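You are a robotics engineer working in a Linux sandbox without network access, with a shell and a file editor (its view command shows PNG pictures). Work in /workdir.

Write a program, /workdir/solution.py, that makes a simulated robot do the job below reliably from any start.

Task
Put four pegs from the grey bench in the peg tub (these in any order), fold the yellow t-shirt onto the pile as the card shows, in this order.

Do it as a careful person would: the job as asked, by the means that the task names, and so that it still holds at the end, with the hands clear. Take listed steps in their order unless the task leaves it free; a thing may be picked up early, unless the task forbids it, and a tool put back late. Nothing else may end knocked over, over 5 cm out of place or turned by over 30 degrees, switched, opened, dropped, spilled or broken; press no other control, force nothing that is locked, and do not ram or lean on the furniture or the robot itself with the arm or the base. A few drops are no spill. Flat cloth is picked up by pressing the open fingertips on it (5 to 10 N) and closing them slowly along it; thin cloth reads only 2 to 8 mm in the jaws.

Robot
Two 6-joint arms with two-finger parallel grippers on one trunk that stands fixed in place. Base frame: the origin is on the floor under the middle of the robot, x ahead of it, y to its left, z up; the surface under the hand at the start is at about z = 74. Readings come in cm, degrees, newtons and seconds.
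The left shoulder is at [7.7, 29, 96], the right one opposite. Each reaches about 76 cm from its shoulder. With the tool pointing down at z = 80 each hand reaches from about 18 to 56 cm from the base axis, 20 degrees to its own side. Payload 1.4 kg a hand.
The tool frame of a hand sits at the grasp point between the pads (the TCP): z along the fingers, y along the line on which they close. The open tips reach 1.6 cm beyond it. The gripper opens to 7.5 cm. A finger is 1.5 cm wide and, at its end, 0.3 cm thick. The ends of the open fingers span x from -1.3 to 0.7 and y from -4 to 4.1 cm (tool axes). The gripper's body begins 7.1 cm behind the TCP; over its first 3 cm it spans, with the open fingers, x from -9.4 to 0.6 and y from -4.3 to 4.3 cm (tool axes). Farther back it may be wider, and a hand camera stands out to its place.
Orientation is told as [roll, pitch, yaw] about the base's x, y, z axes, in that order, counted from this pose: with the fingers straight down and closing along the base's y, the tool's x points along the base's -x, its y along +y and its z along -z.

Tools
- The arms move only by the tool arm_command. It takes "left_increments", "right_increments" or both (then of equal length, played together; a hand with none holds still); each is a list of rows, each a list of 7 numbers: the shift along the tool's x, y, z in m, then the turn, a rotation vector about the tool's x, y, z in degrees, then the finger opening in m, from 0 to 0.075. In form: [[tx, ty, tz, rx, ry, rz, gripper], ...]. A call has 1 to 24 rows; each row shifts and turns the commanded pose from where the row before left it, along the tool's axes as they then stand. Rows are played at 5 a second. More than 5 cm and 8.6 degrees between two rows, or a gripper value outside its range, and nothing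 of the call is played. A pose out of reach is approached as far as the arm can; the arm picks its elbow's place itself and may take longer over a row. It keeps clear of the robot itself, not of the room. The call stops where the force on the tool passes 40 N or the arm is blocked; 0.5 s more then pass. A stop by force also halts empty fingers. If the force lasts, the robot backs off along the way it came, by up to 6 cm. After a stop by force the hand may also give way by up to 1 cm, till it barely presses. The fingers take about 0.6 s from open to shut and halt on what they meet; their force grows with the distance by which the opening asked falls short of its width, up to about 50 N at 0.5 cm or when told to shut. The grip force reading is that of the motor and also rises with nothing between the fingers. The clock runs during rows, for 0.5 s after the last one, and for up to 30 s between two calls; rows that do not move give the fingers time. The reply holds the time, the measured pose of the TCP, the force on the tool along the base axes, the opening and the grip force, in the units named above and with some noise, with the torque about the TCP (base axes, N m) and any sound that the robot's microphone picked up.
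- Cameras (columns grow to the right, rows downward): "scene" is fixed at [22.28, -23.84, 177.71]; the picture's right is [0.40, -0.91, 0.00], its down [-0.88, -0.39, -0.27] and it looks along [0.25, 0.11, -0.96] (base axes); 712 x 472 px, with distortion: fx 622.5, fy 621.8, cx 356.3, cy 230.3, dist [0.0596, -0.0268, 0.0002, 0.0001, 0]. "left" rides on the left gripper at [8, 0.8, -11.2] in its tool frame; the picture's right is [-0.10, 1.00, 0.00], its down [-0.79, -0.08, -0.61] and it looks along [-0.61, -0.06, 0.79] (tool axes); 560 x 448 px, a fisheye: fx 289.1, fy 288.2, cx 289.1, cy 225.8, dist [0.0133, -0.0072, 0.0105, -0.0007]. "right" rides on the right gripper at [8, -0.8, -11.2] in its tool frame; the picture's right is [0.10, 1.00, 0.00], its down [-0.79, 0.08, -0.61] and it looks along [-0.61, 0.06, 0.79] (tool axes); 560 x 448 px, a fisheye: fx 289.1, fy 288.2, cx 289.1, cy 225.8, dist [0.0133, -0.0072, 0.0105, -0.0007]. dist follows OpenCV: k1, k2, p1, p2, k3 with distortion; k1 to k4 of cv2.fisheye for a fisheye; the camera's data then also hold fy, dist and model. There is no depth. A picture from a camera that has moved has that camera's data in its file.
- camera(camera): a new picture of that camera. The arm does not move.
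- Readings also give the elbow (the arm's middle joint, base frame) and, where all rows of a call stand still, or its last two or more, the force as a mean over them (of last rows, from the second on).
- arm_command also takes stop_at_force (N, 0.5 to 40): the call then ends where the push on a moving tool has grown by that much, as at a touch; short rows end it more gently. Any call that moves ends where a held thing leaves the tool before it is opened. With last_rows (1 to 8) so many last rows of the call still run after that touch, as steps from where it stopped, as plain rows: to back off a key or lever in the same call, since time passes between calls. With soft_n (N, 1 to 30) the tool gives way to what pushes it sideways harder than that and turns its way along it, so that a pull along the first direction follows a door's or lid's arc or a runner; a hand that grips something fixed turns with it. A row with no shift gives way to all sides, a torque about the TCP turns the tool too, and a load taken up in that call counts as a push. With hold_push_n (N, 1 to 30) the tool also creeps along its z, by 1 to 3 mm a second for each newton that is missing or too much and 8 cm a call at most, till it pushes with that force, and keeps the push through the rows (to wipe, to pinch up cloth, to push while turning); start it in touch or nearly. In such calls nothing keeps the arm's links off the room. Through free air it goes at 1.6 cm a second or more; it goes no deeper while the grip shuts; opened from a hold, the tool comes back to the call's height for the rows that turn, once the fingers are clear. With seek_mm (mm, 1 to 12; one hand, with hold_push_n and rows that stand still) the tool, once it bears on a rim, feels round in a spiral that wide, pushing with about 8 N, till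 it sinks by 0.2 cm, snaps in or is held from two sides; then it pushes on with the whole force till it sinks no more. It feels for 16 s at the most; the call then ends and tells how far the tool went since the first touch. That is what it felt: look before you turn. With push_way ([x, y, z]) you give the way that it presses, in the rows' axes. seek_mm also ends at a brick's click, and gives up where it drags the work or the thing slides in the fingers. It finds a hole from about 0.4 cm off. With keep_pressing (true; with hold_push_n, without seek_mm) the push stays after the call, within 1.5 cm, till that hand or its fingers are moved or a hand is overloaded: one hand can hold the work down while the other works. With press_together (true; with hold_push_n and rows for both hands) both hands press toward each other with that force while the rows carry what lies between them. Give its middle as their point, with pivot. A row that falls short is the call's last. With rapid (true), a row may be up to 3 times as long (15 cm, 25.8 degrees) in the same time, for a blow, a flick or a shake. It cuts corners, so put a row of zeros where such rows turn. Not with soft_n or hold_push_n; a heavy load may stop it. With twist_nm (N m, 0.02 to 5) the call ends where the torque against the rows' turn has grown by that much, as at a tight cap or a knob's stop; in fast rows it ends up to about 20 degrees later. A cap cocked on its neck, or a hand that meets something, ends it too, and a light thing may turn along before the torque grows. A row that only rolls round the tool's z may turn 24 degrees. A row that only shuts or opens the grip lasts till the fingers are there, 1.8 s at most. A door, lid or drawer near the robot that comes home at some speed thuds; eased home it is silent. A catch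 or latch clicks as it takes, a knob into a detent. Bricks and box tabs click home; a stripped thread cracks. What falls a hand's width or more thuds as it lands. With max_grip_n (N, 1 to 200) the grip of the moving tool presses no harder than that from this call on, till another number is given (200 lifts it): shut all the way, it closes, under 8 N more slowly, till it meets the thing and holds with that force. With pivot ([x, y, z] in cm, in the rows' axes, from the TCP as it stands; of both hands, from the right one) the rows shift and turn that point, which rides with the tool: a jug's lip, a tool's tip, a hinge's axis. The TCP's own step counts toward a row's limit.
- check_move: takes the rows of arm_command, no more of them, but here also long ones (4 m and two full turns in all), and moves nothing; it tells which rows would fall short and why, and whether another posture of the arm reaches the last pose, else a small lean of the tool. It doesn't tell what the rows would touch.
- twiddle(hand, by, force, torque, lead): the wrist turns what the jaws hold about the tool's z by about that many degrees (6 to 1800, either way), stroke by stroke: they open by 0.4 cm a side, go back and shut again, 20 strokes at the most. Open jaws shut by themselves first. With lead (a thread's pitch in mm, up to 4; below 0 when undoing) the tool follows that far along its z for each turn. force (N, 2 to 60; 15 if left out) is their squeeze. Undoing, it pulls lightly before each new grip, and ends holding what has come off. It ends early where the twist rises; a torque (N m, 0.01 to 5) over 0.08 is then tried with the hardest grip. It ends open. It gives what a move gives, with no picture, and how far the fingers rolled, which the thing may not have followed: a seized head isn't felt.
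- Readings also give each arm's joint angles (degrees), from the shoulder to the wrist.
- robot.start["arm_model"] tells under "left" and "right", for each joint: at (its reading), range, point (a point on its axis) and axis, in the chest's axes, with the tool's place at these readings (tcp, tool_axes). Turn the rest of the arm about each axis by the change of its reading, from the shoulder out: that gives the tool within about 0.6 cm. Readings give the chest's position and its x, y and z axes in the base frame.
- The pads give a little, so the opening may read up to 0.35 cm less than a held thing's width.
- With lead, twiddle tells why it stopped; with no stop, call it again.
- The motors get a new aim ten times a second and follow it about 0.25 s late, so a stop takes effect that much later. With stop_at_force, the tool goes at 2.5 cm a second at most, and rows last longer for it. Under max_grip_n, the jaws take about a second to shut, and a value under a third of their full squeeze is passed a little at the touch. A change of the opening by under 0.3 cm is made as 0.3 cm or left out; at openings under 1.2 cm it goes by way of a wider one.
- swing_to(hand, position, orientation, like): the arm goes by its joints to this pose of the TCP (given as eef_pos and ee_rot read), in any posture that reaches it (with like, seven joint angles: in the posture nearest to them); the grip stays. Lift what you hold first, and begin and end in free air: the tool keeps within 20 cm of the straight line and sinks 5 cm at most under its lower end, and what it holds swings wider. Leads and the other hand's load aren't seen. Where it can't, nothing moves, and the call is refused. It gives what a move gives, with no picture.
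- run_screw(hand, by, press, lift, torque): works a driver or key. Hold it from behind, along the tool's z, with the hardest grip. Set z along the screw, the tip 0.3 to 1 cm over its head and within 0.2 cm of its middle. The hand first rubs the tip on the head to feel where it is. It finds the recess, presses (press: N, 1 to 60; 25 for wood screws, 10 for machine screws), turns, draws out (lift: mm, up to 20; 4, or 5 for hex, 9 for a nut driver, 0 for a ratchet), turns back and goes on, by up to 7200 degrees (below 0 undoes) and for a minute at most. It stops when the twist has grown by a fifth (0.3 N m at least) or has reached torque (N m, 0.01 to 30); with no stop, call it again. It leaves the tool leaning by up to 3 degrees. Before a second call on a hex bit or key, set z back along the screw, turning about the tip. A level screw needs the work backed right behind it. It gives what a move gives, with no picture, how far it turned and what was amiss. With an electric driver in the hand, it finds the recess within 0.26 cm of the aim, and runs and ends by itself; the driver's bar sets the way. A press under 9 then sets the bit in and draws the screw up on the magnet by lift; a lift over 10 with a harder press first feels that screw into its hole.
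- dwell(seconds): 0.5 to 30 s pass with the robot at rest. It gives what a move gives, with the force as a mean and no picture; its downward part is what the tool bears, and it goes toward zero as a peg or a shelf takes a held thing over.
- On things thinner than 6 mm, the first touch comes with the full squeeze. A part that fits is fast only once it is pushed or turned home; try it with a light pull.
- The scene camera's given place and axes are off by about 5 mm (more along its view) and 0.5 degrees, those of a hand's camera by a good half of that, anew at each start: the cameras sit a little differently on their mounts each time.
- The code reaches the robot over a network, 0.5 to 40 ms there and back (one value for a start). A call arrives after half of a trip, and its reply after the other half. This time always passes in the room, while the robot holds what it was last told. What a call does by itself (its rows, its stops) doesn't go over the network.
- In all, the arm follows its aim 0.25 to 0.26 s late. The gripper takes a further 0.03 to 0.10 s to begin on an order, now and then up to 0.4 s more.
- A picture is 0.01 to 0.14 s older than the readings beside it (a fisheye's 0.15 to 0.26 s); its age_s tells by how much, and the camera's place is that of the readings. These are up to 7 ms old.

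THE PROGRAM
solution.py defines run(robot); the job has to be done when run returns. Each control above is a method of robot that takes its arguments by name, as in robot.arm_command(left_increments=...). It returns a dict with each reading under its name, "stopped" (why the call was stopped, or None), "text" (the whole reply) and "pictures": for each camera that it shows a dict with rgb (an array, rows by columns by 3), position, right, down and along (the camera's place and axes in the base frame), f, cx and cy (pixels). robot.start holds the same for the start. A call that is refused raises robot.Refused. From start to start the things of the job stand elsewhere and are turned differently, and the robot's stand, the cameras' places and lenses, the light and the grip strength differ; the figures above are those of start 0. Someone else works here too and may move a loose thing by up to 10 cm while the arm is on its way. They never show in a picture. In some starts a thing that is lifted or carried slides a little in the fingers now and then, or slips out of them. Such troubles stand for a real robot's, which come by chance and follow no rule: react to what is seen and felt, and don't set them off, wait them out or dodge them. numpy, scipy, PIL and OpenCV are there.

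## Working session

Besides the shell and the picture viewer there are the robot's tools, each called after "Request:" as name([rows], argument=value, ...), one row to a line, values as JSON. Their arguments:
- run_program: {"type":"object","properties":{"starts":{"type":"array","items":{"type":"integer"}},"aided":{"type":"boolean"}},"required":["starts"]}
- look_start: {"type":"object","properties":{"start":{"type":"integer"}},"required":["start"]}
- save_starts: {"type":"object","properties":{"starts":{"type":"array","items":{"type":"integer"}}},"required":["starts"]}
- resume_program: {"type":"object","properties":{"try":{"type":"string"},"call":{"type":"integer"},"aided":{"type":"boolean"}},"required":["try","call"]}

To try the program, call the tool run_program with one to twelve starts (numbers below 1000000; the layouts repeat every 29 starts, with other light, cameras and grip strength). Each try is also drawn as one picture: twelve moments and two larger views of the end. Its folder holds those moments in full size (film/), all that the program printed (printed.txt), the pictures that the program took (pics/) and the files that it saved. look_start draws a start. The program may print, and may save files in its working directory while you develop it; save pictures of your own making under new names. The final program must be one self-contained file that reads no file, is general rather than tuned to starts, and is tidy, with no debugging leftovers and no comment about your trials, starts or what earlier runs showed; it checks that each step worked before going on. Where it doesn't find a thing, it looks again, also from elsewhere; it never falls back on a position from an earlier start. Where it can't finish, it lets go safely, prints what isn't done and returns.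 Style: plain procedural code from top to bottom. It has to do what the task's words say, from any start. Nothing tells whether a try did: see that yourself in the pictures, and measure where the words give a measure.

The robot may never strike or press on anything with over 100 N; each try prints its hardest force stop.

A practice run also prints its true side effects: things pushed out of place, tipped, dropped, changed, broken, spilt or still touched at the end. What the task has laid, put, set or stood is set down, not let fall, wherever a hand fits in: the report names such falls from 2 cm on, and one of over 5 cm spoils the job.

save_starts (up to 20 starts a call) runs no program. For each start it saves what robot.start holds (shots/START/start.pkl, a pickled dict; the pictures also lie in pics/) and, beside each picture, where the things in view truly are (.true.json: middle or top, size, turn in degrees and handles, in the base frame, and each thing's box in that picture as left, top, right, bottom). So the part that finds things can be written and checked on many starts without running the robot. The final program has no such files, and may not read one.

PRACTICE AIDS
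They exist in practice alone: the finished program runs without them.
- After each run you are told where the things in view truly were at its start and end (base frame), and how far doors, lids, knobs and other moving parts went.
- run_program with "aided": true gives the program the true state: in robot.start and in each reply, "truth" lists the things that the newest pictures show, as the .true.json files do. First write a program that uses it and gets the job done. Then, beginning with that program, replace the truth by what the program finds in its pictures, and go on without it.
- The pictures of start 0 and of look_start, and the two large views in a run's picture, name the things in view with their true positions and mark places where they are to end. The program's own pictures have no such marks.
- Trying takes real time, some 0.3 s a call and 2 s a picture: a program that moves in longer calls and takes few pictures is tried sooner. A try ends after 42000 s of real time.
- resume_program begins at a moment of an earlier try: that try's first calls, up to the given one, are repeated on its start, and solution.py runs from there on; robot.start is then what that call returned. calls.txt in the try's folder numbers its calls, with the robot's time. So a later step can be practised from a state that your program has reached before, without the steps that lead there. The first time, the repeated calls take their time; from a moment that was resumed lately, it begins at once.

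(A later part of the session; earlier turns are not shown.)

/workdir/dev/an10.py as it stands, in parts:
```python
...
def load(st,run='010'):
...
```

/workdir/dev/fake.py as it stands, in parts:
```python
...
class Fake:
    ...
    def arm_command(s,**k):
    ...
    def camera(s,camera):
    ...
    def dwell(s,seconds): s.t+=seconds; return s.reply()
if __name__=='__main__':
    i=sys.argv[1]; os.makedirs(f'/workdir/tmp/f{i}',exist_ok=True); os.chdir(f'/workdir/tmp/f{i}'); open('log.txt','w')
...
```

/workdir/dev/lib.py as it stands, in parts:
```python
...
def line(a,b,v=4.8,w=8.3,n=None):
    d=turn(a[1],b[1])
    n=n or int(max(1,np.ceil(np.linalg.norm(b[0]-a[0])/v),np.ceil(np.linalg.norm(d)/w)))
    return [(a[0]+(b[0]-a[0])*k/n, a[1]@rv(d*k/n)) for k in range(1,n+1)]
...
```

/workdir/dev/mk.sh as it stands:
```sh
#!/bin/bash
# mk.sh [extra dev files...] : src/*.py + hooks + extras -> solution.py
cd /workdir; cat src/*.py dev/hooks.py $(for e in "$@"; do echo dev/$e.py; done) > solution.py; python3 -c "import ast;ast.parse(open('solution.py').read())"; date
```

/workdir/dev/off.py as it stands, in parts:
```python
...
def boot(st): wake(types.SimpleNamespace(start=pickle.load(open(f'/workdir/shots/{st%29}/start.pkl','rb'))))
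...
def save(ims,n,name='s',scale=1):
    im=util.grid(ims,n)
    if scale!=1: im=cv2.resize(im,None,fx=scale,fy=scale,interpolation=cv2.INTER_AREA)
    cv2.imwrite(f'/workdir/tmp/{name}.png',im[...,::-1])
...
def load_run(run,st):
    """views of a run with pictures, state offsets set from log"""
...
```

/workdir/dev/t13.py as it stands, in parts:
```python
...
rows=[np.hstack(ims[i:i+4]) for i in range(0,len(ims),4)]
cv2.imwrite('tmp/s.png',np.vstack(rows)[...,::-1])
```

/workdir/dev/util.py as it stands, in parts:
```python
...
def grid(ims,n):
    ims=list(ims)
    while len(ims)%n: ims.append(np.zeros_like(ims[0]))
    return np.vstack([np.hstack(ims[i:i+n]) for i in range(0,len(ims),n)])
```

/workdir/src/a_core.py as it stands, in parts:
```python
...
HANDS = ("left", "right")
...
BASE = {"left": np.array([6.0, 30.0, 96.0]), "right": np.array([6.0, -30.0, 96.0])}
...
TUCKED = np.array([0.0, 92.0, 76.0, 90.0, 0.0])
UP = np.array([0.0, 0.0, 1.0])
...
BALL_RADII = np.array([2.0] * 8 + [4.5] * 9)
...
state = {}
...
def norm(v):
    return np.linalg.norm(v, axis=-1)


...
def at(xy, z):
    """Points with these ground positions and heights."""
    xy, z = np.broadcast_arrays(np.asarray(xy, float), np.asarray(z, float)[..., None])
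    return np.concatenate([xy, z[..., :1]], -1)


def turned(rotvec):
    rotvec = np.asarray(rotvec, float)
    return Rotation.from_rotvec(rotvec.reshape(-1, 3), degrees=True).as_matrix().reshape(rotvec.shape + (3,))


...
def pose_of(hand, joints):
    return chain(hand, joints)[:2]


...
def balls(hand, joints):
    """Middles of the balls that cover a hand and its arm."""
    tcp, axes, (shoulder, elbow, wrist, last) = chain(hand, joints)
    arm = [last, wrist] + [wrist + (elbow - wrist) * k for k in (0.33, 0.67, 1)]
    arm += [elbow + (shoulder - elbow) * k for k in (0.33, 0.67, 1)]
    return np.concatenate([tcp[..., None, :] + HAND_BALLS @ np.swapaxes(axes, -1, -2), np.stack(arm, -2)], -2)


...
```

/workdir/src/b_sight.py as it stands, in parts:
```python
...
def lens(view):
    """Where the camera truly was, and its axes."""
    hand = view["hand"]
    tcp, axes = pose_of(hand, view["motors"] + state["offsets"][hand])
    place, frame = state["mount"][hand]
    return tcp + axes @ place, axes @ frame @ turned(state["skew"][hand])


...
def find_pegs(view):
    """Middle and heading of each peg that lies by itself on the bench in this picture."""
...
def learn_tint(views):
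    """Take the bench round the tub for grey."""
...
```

Request:
run_program(starts=[0,2,6,21,9,3], aided=true)

```text
start 0: the program ran to its end; ended at 466 s after 418 calls; force stops 0; side effects: none; picture: runs/012_start0/film.png
truly, at the start (base frame, cm): peg middle [39.5, -3.7, 74.8], turned -45.0 degrees; peg tub middle [59.6, 7.1, 76.3], turned 25.0 degrees; peg middle [34.8, 4.5, 74.8], turned -1.0 degrees; peg middle [43.5, 14.0, 74.8], turned 28.0 degrees; peg middle [33.0, 10.7, 74.8], turned 17.0 degrees; yellow t-shirt middle [53.1, -33.8, 76.2], its own corners (two of the hem, then the upper outer ends) [[49.2, -37.7, 74.3], [53.3, -33.1, 74.2], [58.3, -38.5, 74.1], [45.1, -24.5, 74.2]], the middle of its top edge [56.2, -29.0, 74.2], 22% lying open
truly, at the end (base frame, cm): peg middle [39.5, -3.7, 74.8], turned -45.0 degrees; peg tub middle [59.6, 7.1, 76.3], turned 25.0 degrees; peg middle [34.8, 4.5, 74.8], turned -1.0 degrees; peg middle [43.5, 14.0, 74.8], turned 28.0 degrees; peg middle [33.0, 10.7, 74.8], turned 17.0 degrees; yellow t-shirt middle [53.1, -33.8, 76.2], its own corners (two of the hem, then the upper outer ends) [[49.2, -37.7, 74.3], [53.3, -33.1, 74.2], [58.3, -38.5, 74.1], [45.1, -24.5, 74.2]], the middle of its top edge [56.2, -29.0, 74.2], 22% lying open

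start 2: the program ran to its end; ended at 84 s after 75 calls; force stops 1, the hardest at 57 N; side effects: none; picture: runs/012_start2/film.png
truly, at the start (base frame, cm): peg middle [31.3, -7.6, 74.8], turned 25.0 degrees; peg tub middle [55.0, 8.1, 76.3], turned -20.0 degrees; peg middle [31.5, 12.8, 74.8], turned 35.0 degrees; peg middle [31.4, 0.2, 74.8], turned 31.0 degrees; peg middle [41.6, 7.3, 74.8], turned -37.0 degrees; yellow t-shirt middle [50.2, -29.7, 76.2], its own corners (two of the hem, then the upper outer ends) [[46.2, -33.6, 74.3], [50.4, -29.0, 74.2], [55.3, -34.5, 74.1], [42.3, -20.3, 74.2]], the middle of its top edge [53.4, -24.9, 74.2], 22% lying open
truly, at the end (base frame, cm): peg middle [31.3, -7.6, 74.8], turned 25.0 degrees; peg tub middle [55.0, 8.1, 76.3], turned -20.0 degrees; peg middle [31.5, 12.8, 74.8], turned 35.0 degrees; peg middle [31.4, 0.2, 74.8], turned 31.0 degrees; peg middle [41.6, 7.3, 74.8], turned -37.0 degrees; yellow t-shirt middle [50.2, -29.7, 76.2], its own corners (two of the hem, then the upper outer ends) [[46.2, -33.6, 74.3], [50.4, -29.0, 74.2], [55.3, -34.5, 74.1], [42.3, -20.3, 74.2]], the middle of its top edge [53.4, -24.9, 74.2], 22% lying open; folded green t-shirt middle [49.1, -63.8, 77.1], turned -103.0 degrees

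start 6: the program ran to its end; ended at 459 s after 421 calls; force stops 0; side effects: none; picture: runs/012_start6/film.png
truly, at the start (base frame, cm): peg middle [39.4, 22.2, 74.8], turned 3.0 degrees; peg tub middle [68.9, 15.8, 76.3], turned 2.0 degrees; peg middle [34.0, 31.6, 74.8], turned -5.0 degrees; peg middle [50.3, 36.9, 74.8], turned 57.0 degrees; peg middle [49.0, 8.5, 74.8], turned -23.0 degrees; yellow t-shirt middle [58.4, -14.6, 76.2], its own corners (two of the hem, then the upper outer ends) [[53.6, -17.5, 74.3], [58.7, -14.0, 74.2], [62.3, -20.4, 74.1], [52.8, -3.6, 74.2]], the middle of its top edge [62.6, -10.6, 74.2], 22% lying open
truly, at the end (base frame, cm): peg middle [39.4, 22.2, 74.8], turned 3.0 degrees; peg tub middle [68.9, 15.8, 76.3], turned 2.0 degrees; peg middle [34.0, 31.6, 74.8], turned -5.0 degrees; peg middle [50.3, 36.9, 74.8], turned 57.0 degrees; peg middle [49.0, 8.5, 74.8], turned -23.0 degrees; yellow t-shirt middle [58.4, -14.6, 76.2], its own corners (two of the hem, then the upper outer ends) [[53.6, -17.5, 74.3], [58.7, -14.0, 74.2], [62.3, -20.4, 74.1], [52.8, -3.6, 74.2]], the middle of its top edge [62.6, -10.6, 74.2], 22% lying open

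start 21: the program ran to its end; ended at 461 s after 418 calls; force stops 0; side effects: none; picture: runs/012_start21/film.png
truly, at the start (base frame, cm): peg middle [58.8, -15.4, 74.8], turned -164.0 degrees; peg tub middle [44.4, 2.7, 76.3], turned 82.0 degrees; peg middle [38.1, -22.1, 74.8], turned 5.0 degrees; peg middle [27.6, 4.1, 74.8], turned -19.0 degrees; peg middle [27.5, -7.2, 74.8], turned 10.0 degrees; yellow t-shirt middle [42.8, -39.3, 76.2], its own corners (two of the hem, then the upper outer ends) [[38.4, -42.7, 74.3], [43.1, -38.6, 74.2], [47.3, -44.6, 74.1], [36.0, -29.0, 74.2]], the middle of its top edge [46.5, -34.8, 74.2], 22% lying open
truly, at the end (base frame, cm): peg middle [58.8, -15.4, 74.8], turned -164.0 degrees; peg tub middle [44.4, 2.7, 76.3], turned 82.0 degrees; peg middle [38.1, -22.1, 74.8], turned 5.0 degrees; peg middle [27.6, 4.1, 74.8], turned -19.0 degrees; peg middle [27.5, -7.2, 74.8], turned 10.0 degrees; yellow t-shirt middle [42.8, -39.3, 76.2], its own corners (two of the hem, then the upper outer ends) [[38.4, -42.7, 74.3], [43.1, -38.6, 74.2], [47.3, -44.6, 74.1], [36.0, -29.0, 74.2]], the middle of its top edge [46.5, -34.8, 74.2], 22% lying open

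start 9: the program ran to its end; ended at 461 s after 415 calls; force stops 0; side effects: none; picture: runs/012_start9/film.png
truly, at the start (base frame, cm): peg middle [40.2, -1.7, 74.8], turned 25.0 degrees; peg tub middle [34.9, -12.8, 76.3], turned 95.0 degrees; peg middle [41.0, 19.5, 74.8], turned 12.0 degrees; peg middle [30.9, -0.5, 74.8], turned 15.0 degrees; peg middle [52.1, 11.6, 74.8], turned -124.0 degrees; yellow t-shirt middle [44.8, -33.7, 76.2], its own corners (two of the hem, then the upper outer ends) [[41.0, -37.7, 74.3], [45.0, -33.0, 74.2], [50.2, -38.2, 74.1], [36.5, -24.6, 74.2]], the middle of its top edge [47.8, -28.7, 74.2], 22% lying open; folded green t-shirt middle [45.1, -58.1, 77.1], turned -93.0 degrees
truly, at the end (base frame, cm): peg middle [40.2, -1.7, 74.8], turned 25.0 degrees; peg tub middle [34.9, -12.8, 76.3], turned 95.0 degrees; peg middle [41.0, 19.5, 74.8], turned 12.0 degrees; peg middle [30.9, -0.5, 74.8], turned 15.0 degrees; peg middle [52.1, 11.6, 74.8], turned -124.0 degrees; yellow t-shirt middle [44.8, -33.7, 76.2], its own corners (two of the hem, then the upper outer ends) [[41.0, -37.7, 74.3], [45.0, -33.0, 74.2], [50.2, -38.2, 74.1], [36.5, -24.6, 74.2]], the middle of its top edge [47.8, -28.7, 74.2], 22% lying open

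start 3: the program ran to its end; ended at 464 s after 415 calls; force stops 0; side effects: none; picture: runs/012_start3/film.png
truly, at the start (base frame, cm): peg middle [36.1, 33.8, 74.8], turned 179.0 degrees; peg tub middle [60.3, 27.9, 76.3], turned -93.0 degrees; peg middle [38.6, 14.1, 74.8], turned 9.0 degrees; peg middle [37.8, 10.0, 74.8], turned 0.0 degrees; peg middle [53.9, 7.4, 74.8], turned -136.0 degrees; yellow t-shirt middle [48.7, -6.7, 76.2], its own corners (two of the hem, then the upper outer ends) [[43.2, -6.7, 74.3], [49.3, -6.4, 74.2], [49.1, -13.7, 74.1], [49.6, 5.6, 74.2]], the middle of its top edge [54.4, -5.5, 74.2], 22% lying open; folding card middle [74.2, -4.0, 87.3], turned -80.0 degrees
truly, at the end (base frame, cm): peg middle [36.1, 33.8, 74.8], turned 179.0 degrees; peg tub middle [60.3, 27.9, 76.3], turned -93.0 degrees; peg middle [38.6, 14.1, 74.8], turned 9.0 degrees; peg middle [37.8, 10.0, 74.8], turned 0.0 degrees; peg middle [53.9, 7.4, 74.8], turned -136.0 degrees; yellow t-shirt middle [48.7, -6.7, 76.2], its own corners (two of the hem, then the upper outer ends) [[43.2, -6.7, 74.3], [49.3, -6.4, 74.2], [49.1, -13.7, 74.1], [49.6, 5.6, 74.2]], the middle of its top edge [54.4, -5.5, 74.2], 22% lying open
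```

```bash
cd /workdir; head -3 runs/012_start2/log.txt | cut -c1-250; cat > dev/t17.py <<'E'
from off import *
D={}
for st in (0,2,6,21,9,3):
    V=load_run('012',st); T={}
    for h in HANDS:
        S=[v for v in V if v['hand']==h][:8]
        if S: state['tint'][h][:]=0; learn_tint(S)
    for v in V:
        for t in v['truth']:
            if t['name'] in('peg','peg tub'): T[tuple(t['centre'])]=t['name']
    M=np.array([(k[0],k[1],75 if n=='peg' else 76.25) for k,n in T.items()]); out=[]
    for v in V:
        if 'aim' not in v: continue
        P=np.reshape([at(m,75) for m,_ in find_pegs(v)],(-1,3))
        if len(P)<2: continue
        sh=(M[M[:,2]==75][:,None]-P).reshape(-1,3); ms=norm(M[M[:,2]==75][:,None]-P-sh[:,None,None]); k=(ms.min(1).clip(0,3).sum(1)+.1*norm(sh)).argmin()
        ok=ms[k].min(0)<2.5; idx=ms[k].argmin(0); pl,fr=lens(v)
        out.append(dict({a:v[a] for a in('hand','motors','aim','prev','reply')},rays=((P-pl)@fr)[ok],marks=M[M[:,2]==75][idx][ok]))
    D[st]=out,state['mount']; print(st,[sum(o['hand']==h for o in out) for h in HANDS])
    if st==2: print(V[-1]['aim'],pose_of('left',V[-1]['aim'])[0])
pickle.dump(D,open('tmp/obs12.pkl','wb'))
E
python3 dev/t17.py
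```

```text
75:84/77 STOP stopped in row 9 (left hand): the force on the tool passed its limit at 57 N (the readings are from after the stop); the commanded pose is now the measured one
75:84/77 Traceback (most recent call last):
  File "solution.py", line 1369, in runTraceback (most recent call last):
  File "/workdir/dev/t17.py", line 4, in <module>
    V=load_run('012',st); T={}
  File "/workdir/dev/off.py", line 34, in load_run
    m=re.search(r'(\d+):.*calibrated \d+ \S+ (\[.*?\]) (\[.*?\])',open(d+'/log.txt').read())
                                                                  ~~~~^^^^^^^^^^^^^^
FileNotFoundError: [Errno 2] No such file or directory: '/workdir/runs/012_start0/log.txt'
```

```bash
cd /workdir; for i in 0 6 21 9 3; do touch runs/012_start$i/log.txt; done; grep -A1 "line" runs/012_start2/log.txt | head -12; python3 dev/t17.py
```

```text
  File "solution.py", line 1369, in run
    travel(hand, p, opening=0, rest=1); move({hand: [q]}, rest=3, step=rng.choice([2, 4.6]))
--
  File "solution.py", line 352, in travel
    move(*(legs or [{hand: [goal]}]), opening=opening, rest=rest)
--
  File "solution.py", line 314, in move
    raise Trouble(state["reply"]["stopped"])
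0 [64, 65]
2 [14, 0]
[-4.38600999e+01  2.68413892e+01  9.38348527e+01  4.80245293e+01
  8.99928078e+01 -3.59961577e-02] [33.67989591  3.39915544 87.80181865]
6 [62, 1]
21 [41, 39]
9 [51, 46]
3 [56, 59]
```

```bash
cd /workdir; cat > dev/t18.py <<'E'
from off import *
import matplotlib; matplotlib.use('Agg'); import matplotlib.pyplot as plt
D=pickle.load(open('tmp/obs12.pkl','rb'))
def misses(h,O,mount,E,skew):
    q=np.array([o['motors'] for o in O])+E; tcp,ax=pose_of(h,q); pl=tcp+ax@mount[0]; fr=ax@mount[1]@turned(skew); r=[]
    for o,p,f in zip(O,pl,fr):
        d=(o['marks']-p)@f; d/=norm(d)[:,None]; r.append(np.degrees(d-o['rays']/norm(o['rays'])[:,None]).ravel())
    return np.concatenate(r)
if __name__=='__main__':
  fig,A=plt.subplots(3,3,figsize=(15,11)); A=list(A.ravel()); R={}
  for st,(out,mount) in D.items():
    for h in HANDS:
        O=[o for o in out if o['hand']==h]; n=len(O)
        if n<30: continue
        def f(x):
            E=np.tile(x[:6],(n,1)); d=x[9:].reshape(n,6); return np.r_[misses(h,O,mount[h],E+d,x[6:9])/.3,x[:6]/4,x[6:9]/.4,(d/(.5,.3,.3,1.5,.5,.7)).ravel()]
        x=optimize.least_squares(f,np.zeros(9+6*n),loss='soft_l1',max_nfev=8).x; d=x[9:].reshape(n,6)
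        q=np.array([o['motors'] for o in O]); dirs=np.sign(np.array([o['aim']-o['prev'] for o in O])); lag=np.array([o['aim']-o['motors'] for o in O])
        print(st,h,x[:9].round(1),'sd',d.std(0).round(2),'corr dir',[round(np.mean(d[:,j]*dirs[:,j]),2) for j in range(6)],'lag',(lag*dirs).mean(0).round(2))
        a=A.pop(0); a.scatter(180-q[:,1:4].sum(1),d[:,1:4].sum(1)+x[1:4].sum(),c=dirs[:,3],cmap='bwr',s=12+abs(q[:,5])/2); a.set_title(f'{st}{h}'); a.grid(); R[st,h]=x
  pickle.dump(R,open('tmp/fit12.pkl','wb')); plt.tight_layout(); plt.savefig('tmp/s.png',dpi=80)
E
time python3 dev/t18.py
```

```text
Traceback (most recent call last):
  File "/workdir/dev/t18.py", line 2, in <module>
    import matplotlib; matplotlib.use('Agg'); import matplotlib.pyplot as plt
    ^^^^^^^^^^^^^^^^^
ModuleNotFoundError: No module named 'matplotlib'

real	0m0.673s
user	0m0.718s
sys	0m0.107s
```

```bash
cd /workdir; cat >> dev/util.py <<'E'
def scatter(x,y,c=None,title='',xr=None,yr=None,size=(300,400),r=None):
    im=np.full(size+(3,),255,np.uint8); xr=xr or (min(x),max(x)); yr=yr or (min(y),max(y))
    X=lambda v:int(30+(v-xr[0])/(xr[1]-xr[0]+1e-9)*(size[1]-40)); Y=lambda v:int(size[0]-20-(v-yr[0])/(yr[1]-yr[0]+1e-9)*(size[0]-35))
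    for rng,fn,ax in ((xr,X,0),(yr,Y,1)):
        st=10**np.floor(np.log10((rng[1]-rng[0])/2.5)); st*= 1 if (rng[1]-rng[0])/st<10 else 2
        for v in np.arange(np.ceil(rng[0]/st)*st,rng[1],st):
            cv2.line(im,*(((fn(v),0),(fn(v),size[0]-20)) if ax==0 else ((30,fn(v)),(size[1],fn(v)))),(220,220,220)); cv2.putText(im,f'{v:.3g}',(fn(v)-8,size[0]-5) if ax==0 else (0,fn(v)+4),0,.35,(0,0,0))
    for k,(a,b) in enumerate(zip(x,y)): cv2.circle(im,(X(a),Y(b)),3 if r is None else int(r[k]),(220,0,0) if c is None or c[k]>0 else (0,0,220),-1)
    cv2.putText(im,title,(40,14),0,.5,(0,0,0)); return im
E
python3 - <<'E'
s=open('/workdir/dev/t18.py').read()
s=s.replace("import matplotlib; matplotlib.use('Agg'); import matplotlib.pyplot as plt\n","").replace("fig,A=plt.subplots(3,3,figsize=(15,11)); A=list(A.ravel()); R={}","A=[]; R={}")
s=s.replace("a=A.pop(0); a.scatter(180-q[:,1:4].sum(1),d[:,1:4].sum(1)+x[1:4].sum(),c=dirs[:,3],cmap='bwr',s=12+abs(q[:,5])/2); a.set_title(f'{st}{h}'); a.grid();","A.append(util.scatter(180-q[:,1:4].sum(1),d[:,1:4].sum(1)+x[1:4].sum(),dirs[:,3],f'{st}{h}',r=2+abs(q[:,5])/25));")
s=s.replace("plt.tight_layout(); plt.savefig('tmp/s.png',dpi=80)","save(A,3)")
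open('/workdir/dev/t18.py','w').write(s)
E
time python3 dev/t18.py
```

```text
0 left [-0.1 -0.3  1.2 -2.1  0.1 -1.6 -0.5  0.3 -0.4] sd [0.09 0.11 0.06 0.17 0.14 0.13] corr dir [np.float64(-0.01), np.float64(-0.02), np.float64(0.01), np.float64(-0.06), np.float64(-0.03), np.float64(0.01)] lag [ 1.24  1.41 -0.47  0.16 -2.31  0.02]
0 right [ 0.7 -1.7  0.1 -1.1 -0.1  1.5  0.3 -0.8  0.5] sd [0.12 0.13 0.18 0.23 0.1  0.05] corr dir [np.float64(-0.02), np.float64(0.02), np.float64(0.02), np.float64(-0.01), np.float64(-0.02), np.float64(-0.01)] lag [0.06 0.12 0.07 0.3  0.24 0.26]
6 left [ 0.3  0.5  0.6  1.   0.2  1.   0.4 -0.2  0.3] sd [0.14 0.09 0.12 0.2  0.21 0.07] corr dir [np.float64(-0.02), np.float64(-0.0), np.float64(-0.02), np.float64(-0.01), np.float64(-0.01), np.float64(0.0)] lag [ 2.87  0.22  2.32 -1.48 -0.55 -2.67]
21 left [-2.   0.3  0.2 -3.6 -1.3  0.8 -0.2  0.5 -0.1] sd [0.11 0.07 0.04 0.16 0.12 0.24] corr dir [np.float64(0.02), np.float64(0.0), np.float64(-0.0), np.float64(-0.06), np.float64(-0.02), np.float64(-0.08)] lag [-0.01  0.23  0.23  0.35  0.3   0.25]
21 right [ 0.2  3.3 -0.4 -0.9  1.   0.5  0.   0.  -0.1] sd [0.18 0.06 0.04 0.38 0.2  0.21] corr dir [np.float64(-0.03), np.float64(-0.0), np.float64(-0.01), np.float64(-0.0), np.float64(-0.07), np.float64(0.0)] lag [-0.    0.05 -0.03  0.19  0.25  0.29]
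9 left [-0.1 -1.6  0.1 -0.3  1.4 -0.7 -0.6  0.3  0.2] sd [0.15 0.19 0.12 0.42 0.15 0.17] corr dir [np.float64(-0.03), np.float64(0.0), np.float64(0.0), np.float64(-0.09), np.float64(0.01), np.float64(-0.03)] lag [ 0.07  0.33  0.02 -0.12  0.01  0.24]
9 right [-1.9  0.1  1.2  2.  -0.7  1.1  0.2  0.   0.7] sd [0.11 0.04 0.04 0.1  0.08 0.08] corr dir [np.float64(-0.01), np.float64(-0.02), np.float64(-0.01), np.float64(0.01), np.float64(-0.01), np.float64(0.01)] lag [0.   0.15 0.04 0.2  0.34 0.26]
3 left [ 0.7  0.5  0.2  0.5  0.9  1.9  0.1 -0.1  0.1] sd [0.09 0.03 0.02 0.17 0.09 0.15] corr dir [np.float64(-0.03), np.float64(-0.0), np.float64(-0.0), np.float64(0.01), np.float64(-0.04), np.float64(-0.01)] lag [ 2.64 -0.14  0.58 -0.46 -0.12 -1.86]
3 right [ 1.2  0.9 -0.6 -1.1  1.5 -3.9 -0.8 -0.2 -0.7] sd [0.09 0.03 0.01 0.14 0.07 0.14] corr dir [np.float64(0.01), np.float64(-0.0), np.float64(-0.0), np.float64(0.03), np.float64(-0.03), np.float64(-0.01)] lag [ 0.01  0.2  -0.06  0.14  0.32  0.3 ]
real	0m23.277s
user	0m30.881s
sys	0m0.180s
```

View /workdir/tmp/s.png

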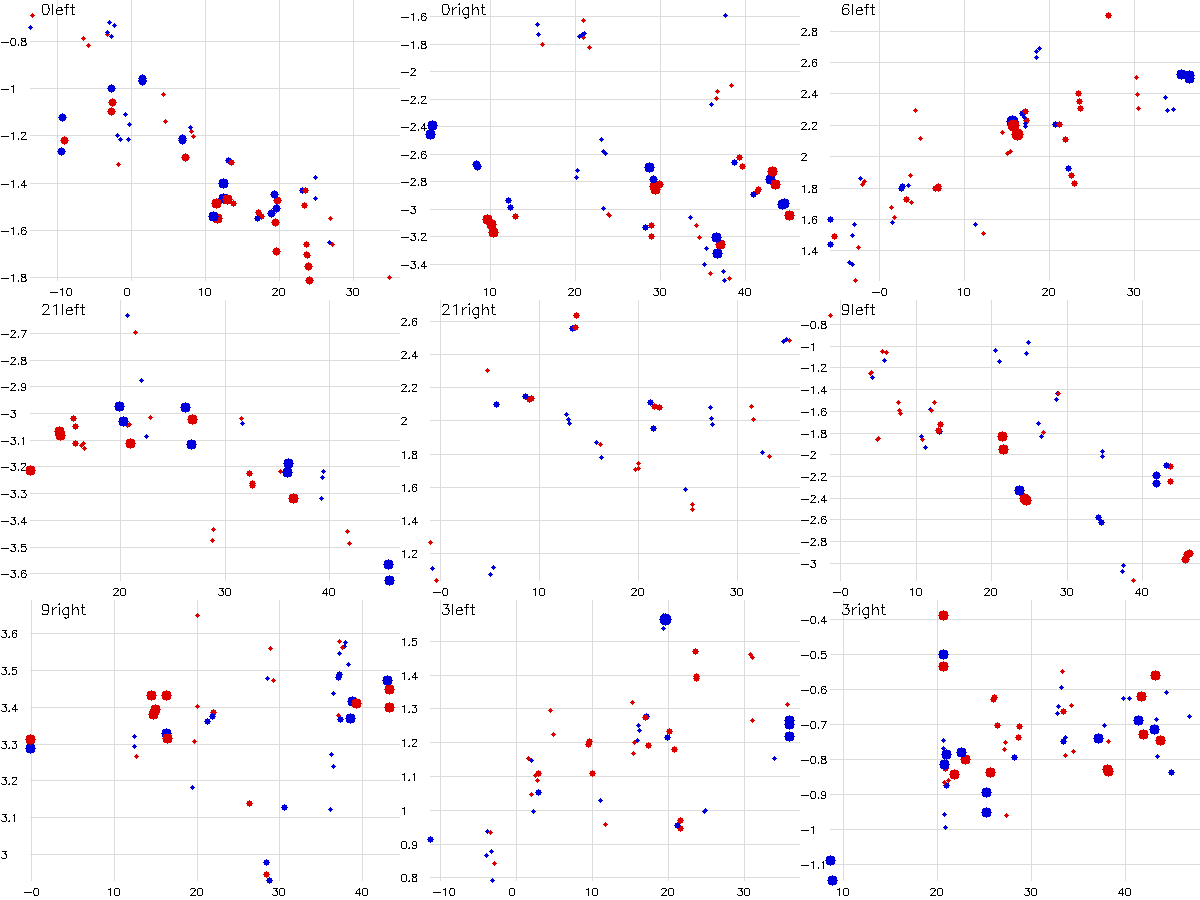

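```bash
cd /workdir; cat > dev/t19.py <<'E'
from off import *
for st in (0,6,3):
    V=pickle.load(open(f'runs/012_start{st}/views.pkl','rb')); k=0
    for i,v in enumerate(V):
        if 'aim' in v and abs(v['aim']-v['motors']).max()>1.5:
            k+=1
            if k<7: print(st,i,v['hand'],v['aim'].round(),v['motors'].round(),v['reply'][v['hand']+'_joint angles'],pose_of(v['hand'],v['aim'])[0].round(),v['reply'][v['hand']+'_eef_pos'])
    print(st,k)
E
python3 dev/t19.py
```

```text
0 24 left [ -8. -53. 150.  42. 109.  21.] [ -8. -47. 145.  48. 107. -18.] [8.1, -46.9, 0.0, 144.8, 48.5, 72.4, 18.1] [24. 23. 94.] [21.91, 21.36, 95.27]
0 25 left [-23.  -7. 133.  32.  95. -72.] [-10.  -2. 132.  38. 113. -97.] [10.1, -1.7, 0.0, 132.3, 37.8, 67.1, 97.0] [31. 13. 90.] [32.21, 14.68, 90.52]
0 26 left [-23.  -7. 133.  32.  95. -72.] [-10.  -2. 132.  38. 112. -97.] [9.9, -1.8, 0.0, 132.3, 38.3, 67.6, 96.9] [31. 13. 90.] [32.07, 14.9, 90.39]
0 27 left [-23.  -7. 133.  32.  95. -72.] [-10.  -2. 132.  38. 113. -97.] [9.9, -1.8, 0.0, 132.5, 37.9, 66.8, 96.6] [31. 13. 90.] [32.07, 14.71, 90.55]
0 28 left [-33.  52.  54.  76.  90.   4.] [-13.  61.  52.  81. 117.  -4.] [13.1, 60.6, 0.0, 51.9, 81.2, 63.5, 4.1] [42.  7. 88.] [43.59, 13.32, 84.65]
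0 29 left [-33.  52.  54.  76.  90.   4.] [-13.  60.  52.  81. 116.  -4.] [13.1, 60.3, 0.0, 52.7, 80.5, 64.0, 4.0] [42.  7. 88.] [43.59, 13.44, 84.47]
0 46
6 23 left [-8. 24. 98. 47. 90. -0.] [-8. 25. 96. 47. 91. -1.] [7.5, 24.5, 0.0, 96.1, 47.1, 89.4, 0.8] [43. 25. 88.] [43.56, 24.84, 88.29]
6 24 left [-8. 24. 98. 47. 90. -0.] [-7. 25. 96. 47. 91. -1.] [7.1, 25.3, 0.0, 96.2, 47.1, 89.4, 0.5] [43. 25. 88.] [43.43, 25.16, 87.75]
6 25 left [-60. -59. 142.  66.  57. -43.] [-52. -45. 134.  64.  61. -37.] [51.7, -45.2, 0.0, 134.4, 63.7, 118.6, 37.3] [18. 23. 97.] [19.82, 21.58, 98.66]
6 26 left [-15.  25.  88.  59.  89.  -7.] [-16.  35.  74.  69.  86.  -9.] [15.7, 35.1, 0.0, 74.3, 69.0, 93.9, 9.4] [42. 20. 91.] [43.28, 19.94, 90.98]
6 27 left [-15.  25.  88.  59.  89.  -7.] [-16.  35.  74.  69.  86.  -9.] [15.5, 35.1, 0.0, 74.6, 68.5, 94.2, 8.9] [42. 20. 91.] [43.41, 20.17, 90.83]
6 28 left [-15.  25.  88.  59.  89.  -7.] [-15.  36.  74.  69.  85.  -9.] [15.4, 35.4, 0.0, 74.7, 68.4, 94.6, 8.8] [42. 20. 91.] [43.41, 20.36, 90.6]
6 54
3 25 left [-69. -59. 143.  64.  59. -39.] [-63. -46. 134.  63.  62. -35.] [63.5, -46.4, 0.0, 134.5, 63.5, 117.7, 34.9] [16. 20. 97.] [17.67, 18.97, 98.78]
3 26 left [-28.  27.  86.  59.  89.  -7.] [-29.  35.  74.  68.  86.  -9.] [29.1, 35.1, 0.0, 74.6, 68.3, 94.0, 8.5] [39. 12. 91.] [40.11, 11.56, 90.8]
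3 27 left [-28.  27.  86.  59.  89.  -7.] [-29.  36.  74.  68.  86.  -8.] [28.9, 35.5, 0.0, 74.3, 68.2, 93.7, 8.1] [39. 12. 91.] [40.29, 11.61, 90.69]
3 28 left [-28.  27.  86.  59.  89.  -7.] [-29.  36.  74.  69.  86.  -8.] [29.2, 35.6, 0.0, 74.3, 68.6, 94.4, 8.4] [39. 12. 91.] [40.12, 11.67, 90.65]
3 29 left [-23. -39. 141.  41.  89.  -2.] [-28. -29. 131.  46.  83.  -5.] [28.5, -29.0, 0.0, 131.5, 46.4, 97.2, 5.2] [26. 22. 95.] [27.04, 20.5, 96.86]
3 30 left [-23. -39. 141.  41.  89.  -2.] [-28. -29. 132.  46.  83.  -5.] [28.4, -29.4, 0.0, 132.5, 46.0, 97.2, 5.2] [26. 22. 95.] [26.86, 20.63, 96.48]
3 49
```

```bash
cd /workdir; sed -n '119,125p' runs/011_start6/calls.txt; cat > dev/x4.py <<'E'


def run(robot):
    r = robot.start
    print(r["text"][:600], list(r.get("pictures", {})))
    for k in range(4):
        r = robot.camera(camera="left"); p = r["pictures"]["left"]; im = p["rgb"].astype(float)
        red = (im[..., 0] > 2 * im[..., 1]) & (im[..., 0] > 60); v, u = np.nonzero(red)
        print(r.get("time"), p["position"], p["along"], p["age_s"], u.min(), u.max(), v.min(), v.max(), r.get("left_joint angles"))
        r = robot.dwell(seconds=0.5)
    for k in range(3):
        r = robot.arm_command(left_increments=[[0, 0, -0.04, 0, 0, 0, 0]] * 4)
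        print(r["text"][:900], r["stopped"])
E
dev/mk.sh x4
```

```text
119 179.3 s arm_command
120 180.1 s arm_command
121 183.0 s arm_command
122 183.0 s camera
123 185.0 s arm_command
124 185.0 s camera
125 186.9 s arm_command
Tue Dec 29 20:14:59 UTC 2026
```

Request:
resume_program(try="011_start6", call=123, aided=true)

```text
start 6: the program ran to its end; ended at 192 s after 11 calls; force stops 0; side effects: wash peg is still touched; picture: runs/013_start6/film.png
truly, at the start (base frame, cm): peg middle [39.4, 22.2, 74.8], turned 3.0 degrees; peg tub middle [68.9, 15.8, 76.3], turned 2.0 degrees; peg middle [34.0, 31.6, 74.8], turned -5.0 degrees; peg middle [50.3, 36.9, 74.8], turned 57.0 degrees; peg middle [49.0, 8.5, 74.8], turned -23.0 degrees; yellow t-shirt middle [58.4, -14.6, 76.2], its own corners (two of the hem, then the upper outer ends) [[53.6, -17.5, 74.3], [58.7, -14.0, 74.2], [62.3, -20.4, 74.1], [52.8, -3.6, 74.2]], the middle of its top edge [62.6, -10.6, 74.2], 22% lying open
truly, at the end (base frame, cm): peg middle [69.7, 17.0, 75.2], turned -15.0 degrees; peg tub middle [69.1, 15.8, 76.3], turned 1.0 degrees; peg middle [68.9, 15.3, 75.2], turned -14.0 degrees; peg middle [70.2, 16.1, 76.8], turned -14.0 degrees; peg middle [48.9, 19.3, 111.5], turned -14.0 degrees; yellow t-shirt middle [58.4, -14.6, 76.2], its own corners (two of the hem, then the upper outer ends) [[53.6, -17.5, 74.3], [58.7, -14.0, 74.2], [62.3, -20.4, 74.1], [52.8, -3.6, 74.2]], the middle of its top edge [62.6, -10.6, 74.2], 22% lying open
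r_force: 50.2
left_joint angles: [14.8, 29.6, 0.0, 32.5, 83.1, 91.4, 2.0]
left_elbow: [20.62, 26.19, 118.9]
left hand out of reach, approached as far as the arm can: row 3 (row 3: joint 4 at its end (1 is at the shoulder); short by 3.1 cm and 0.0 degrees)
right_eef_pos: [14.03, -57.68, 103.61]
right_ee_rot: [1.7, -17.6, -77.1]
right_wrist_force: [-0.1, -0.5, -0.2]
right_ft_torque: [0.02, 0.07, 0.03]
right_width: 0.0
right_gripper_force: 37.8
right_joint angles: [-74.7, -1.9, 0.0, 93.2, 71.1, 89.0, 2.3]
right_elbow: [6.31, -31.08, 122.39]
left joints allow a turn about the tool's z of: [120.0, -120.0]
chest position: [0.0, -0.01, 96.0]
chest axes: [[1.0, 0.0, 0.0], [0.0, 1.0, 0.0], [0.0, 0.0, 1.0]] None
time: 191.0
left_eef_pos: [48.62, 18.97, 113.75]
left_ee_rot: [0.0, -35.3, -12.3]
left_wrist_force: [-6.9, 2.5, -10.1]
left_ft_torque: [-0.22, -0.87, -0.06]
left_width: 1.5
left_gripper_force: 49.8
left_joint angles: [14.9, 29.6, 0.0, 32.0, 83.1, 91.4, 2.1]
left_elbow: [20.51, 26.08, 118.99]
left hand out of reach, approached as far as the arm can: row 1 (row 1: joint 4 at its end (1 is at the shoulder); short by 3.9 cm and 0.0 degrees)
right_eef_pos: [14.03, -57.68, 103.61]
right_ee_rot: [1.7, -17.6, -77.1]
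right_wrist_force: [-0.4, 0.4, -0.5]
right_ft_torque: [-0.02, 0.06, 0.01]
right_width: 0.0
right_gripper_force: 38.6
right_joint angles: [-74.7, -1.9, 0.0, 93.2, 71.1, 89.0, 2.3]
right_elbow: [6.31, -31.08, 122.39]
left joints allow a turn about the tool's z of: [120.0, -120.0]
chest position: [0.0, -0.01, 96.0]
chest axes: [[1.0, 0.0, 0.0], [0.0, 1.0, 0.0], [0.0, 0.0, 1.0]] None
time: 191.8
left_eef_pos: [48.35, 19.03, 113.9]
left_ee_rot: [0.0, -35.3, -12.4]
left_wrist_force: [-1.9, 0.9, -6.6]
left_ft_torque: [-0.24, -0.82, 0.0]
left_width: 1.5
left_gripper_force: 49.8
left_joint angles: [14.9, 29.0, 0.0, 32.4, 83.3, 91.4, 2.0]
left_elbow: [20.3, 26.19, 119.11]
left hand out of reach, approached as far as the arm can: row 1 (row 1: joint 4 at its end (1 is at the shoulder); short by 3.6 cm and 0.0 degrees)
right_eef_pos: [14.03, -57.68, 103.61]
right_ee_rot: [1.7, -17.6, -77.1]
right_wrist_force: [0.2, 0.3, 0.2]
right_ft_torque: [-0.03, 0.09, -0.02]
right_width: 0.0
right_gripper_force: 38.5
right_joint angles: [-74.7, -1.9, 0.0, 93.2, 71.1, 89.0, 2.3]
right_elbow: [6.31, -31.08, 122.39]
left joints allow a turn about the tool's z of: [120.0, -120.0]
chest position: [0.0, -0.01, 96.0]
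chest axes: [[1.0, 0.0, 0.0], [0.0, 1.0, 0.0], [0.0, 0.0, 1.0]] None
```

```bash
cd /workdir; head -32 runs/013_start6/printed.txt | cut -c1-220
```

```text
time: 185.0
left_eef_pos: [51.17, 18.54, 104.97]
left_ee_rot: [0.2, -29.6, -12.5]
left_wrist_force: [8.6, -1.6, 3.8]
left_mean force: [6.78, -2.06, 4.21]
left_ft_torque: [0.02, 0.1, -0.06]
left_width: 1.5
left_gripper_force: 49.4
left_joint angles: [14.5, 29.6, 0.0, 53.2, 67.7, 91.2, 1.8]
left_elbow: [20.5, 26.23, 119.0]
right_eef_pos: [14.03, -57.68, 103.61]
right_ee_rot: [1.7, -17.5, -77.1]
right_wrist_force: [-0.2, 0.2, -0.1]
right_mean force: [-0.17, 0.19, 0.1]
right_ft_torque: [0.0, 0.04, -0.01]
right_width: 0.0
right_gripper_force: 38.7
right_joint angles: [-74.7, -1.9, 0.0, 93.2, 71.1,  []
None [ 39.19  21.94 110.69] [ 0.8859 -0.2536 -0.3885] 0.185 265 338 71 135 None
None [ 39.16  21.94 110.62] [ 0.8841 -0.2534 -0.3926] 0.18 266 339 88 152 None
None [ 39.15  21.94 110.62] [ 0.8841 -0.2533 -0.3926] 0.174 266 339 88 152 None
None [ 39.15  21.94 110.62] [ 0.8841 -0.2533 -0.3926] 0.172 266 339 88 152 None
time: 190.3
left_eef_pos: [48.62, 19.02, 113.46]
left_ee_rot: [0.0, -34.8, -12.3]
left_wrist_force: [-8.8, 3.0, -10.3]
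left_ft_torque: [-0.23, -0.76, -0.03]
left_width: 1.5
left_gripper_force: 50.2
left_joint angles: [14.8, 29.6, 0.0, 32.5, 83.1, 91.4, 2.0]
left_elbow: [20.62, 26.19, 118.9]
left hand out of reach, approached as far as the arm can: row 3 (row 3: joint 4 at its end (1 is at the shoulder); short by 3.1 cm and 0.0 degrees)
```

```bash
cd /workdir
cat > dev/t20.py <<'E'
from off import *
boot(0)
def selfgap(q):
    m=balls('left',np.array(q,float)); col=np.array([BASE['left']+UP*z for z in (-8,-4,0)]); own=np.vstack([m[-3:],col])
    d=norm(m[:9,None]-own)-BALL_RADII[:9,None]; return d.min(0).round(1)
for q in ([-8,-53,150,42,109,21],[-8,-47,145,48,107,-18],[-60,-59,142,66,57,-43],[-52,-45,134,64,61,-37],[-69,-59,143,64,59,-39],[-63,-46,134,63,62,-35],[-20,-29,78.6,82.7,96,-12],[-52,-40,108,82,87,-4],np.r_[0,TUCKED]): print(q,selfgap(q))
for st in (0,6,3,9,21):
    V=pickle.load(open(f'runs/012_start{st}/views.pkl','rb')); G=[(selfgap(v['motors']).min(),v['motors'].round().tolist()) for v in V if 'aim' in v and abs(v['aim']-v['motors']).max()<1.5]; print(st,min(G))
E
python3 dev/t20.py; python3 -c "
import pickle; s=pickle.load(open('/workdir/shots/0/start.pkl','rb')); print([j['range'] for j in s['arm_model']['left']['joints']] if 'joints' in s['arm_model']['left'] else s['arm_model']['left'])"
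```

```text
[-8, -53, 150, 42, 109, 21] [18.7 10.1  2.8  8.9  6.1  4.5]
[-8, -47, 145, 48, 107, -18] [15.4  7.9  5.2 12.2  8.8  6. ]
[-60, -59, 142, 66, 57, -43] [16.   8.   4.1 11.   7.6  4.8]
[-52, -45, 134, 64, 61, -37] [15.7  8.8  6.7 14.3 10.8  7.7]
[-69, -59, 143, 64, 59, -39] [15.7  7.6  3.6 10.6  7.1  4.3]
[-63, -46, 134, 63, 62, -35] [15.7  8.7  6.7 14.3 10.8  7.7]
[-20, -29, 78.6, 82.7, 96, -12] [13.7 18.  24.5 32.6 28.7 24.7]
[-52, -40, 108, 82, 87, -4] [ 9.  10.  15.9 23.8 19.8 15.8]
[ 0.  0. 92. 76. 90.  0.] [12.8 14.8 20.4 27.9 24.7 21.7]
0 (np.float64(5.9), [-8.0, -47.0, 145.0, 49.0, 107.0, -21.0])
6 (np.float64(6.3), [1.0, -34.0, 138.0, 42.0, 95.0, 7.0])
3 (np.float64(6.7), [-13.0, -32.0, 138.0, 41.0, 94.0, 7.0])
9 (np.float64(11.5), [52.0, -29.0, 124.0, 47.0, 94.0, 5.0])
21 (np.float64(5.2), [-53.0, -48.0, 140.0, 42.0, 89.0, -1.0])
{'at': [30.68, 15.09, 0.0, 89.1, 75.89, 89.67, 30.4], 'range': [[-148.0, 173.0], [-88.0, 118.0], [0.0, 0.0], [2.0, 175.0], [-88.0, 88.0], [2.0, 178.0], [-118.0, 118.0]], 'point': [[6.0, 30.0, -4.09], [7.72, 28.98, 0.0], [7.72, 28.98, 0.0], [13.63, 25.47, 25.49], [35.32, 12.6, 25.3], [38.71, 10.59, 17.89], [35.3, 12.59, 14.37]], 'axis': [[0.0, 0.0, -1.0], [0.5102, 0.86, 0.0], [0.0, 0.0, 0.0], [0.5102, 0.86, 0.0], [0.5102, 0.86, 0.0], [0.86, -0.5102, -0.0015], [0.0042, 0.0041, 1.0]], 'slides': [False, False, False, False, False, False, False], 'tcp': [30.85, 12.56, 1.29], 'tool_axes': [[-1.0, 0.0049, 0.0041], [0.0049, 1.0, -0.0042], [-0.0042, -0.0041, -1.0]]}
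```

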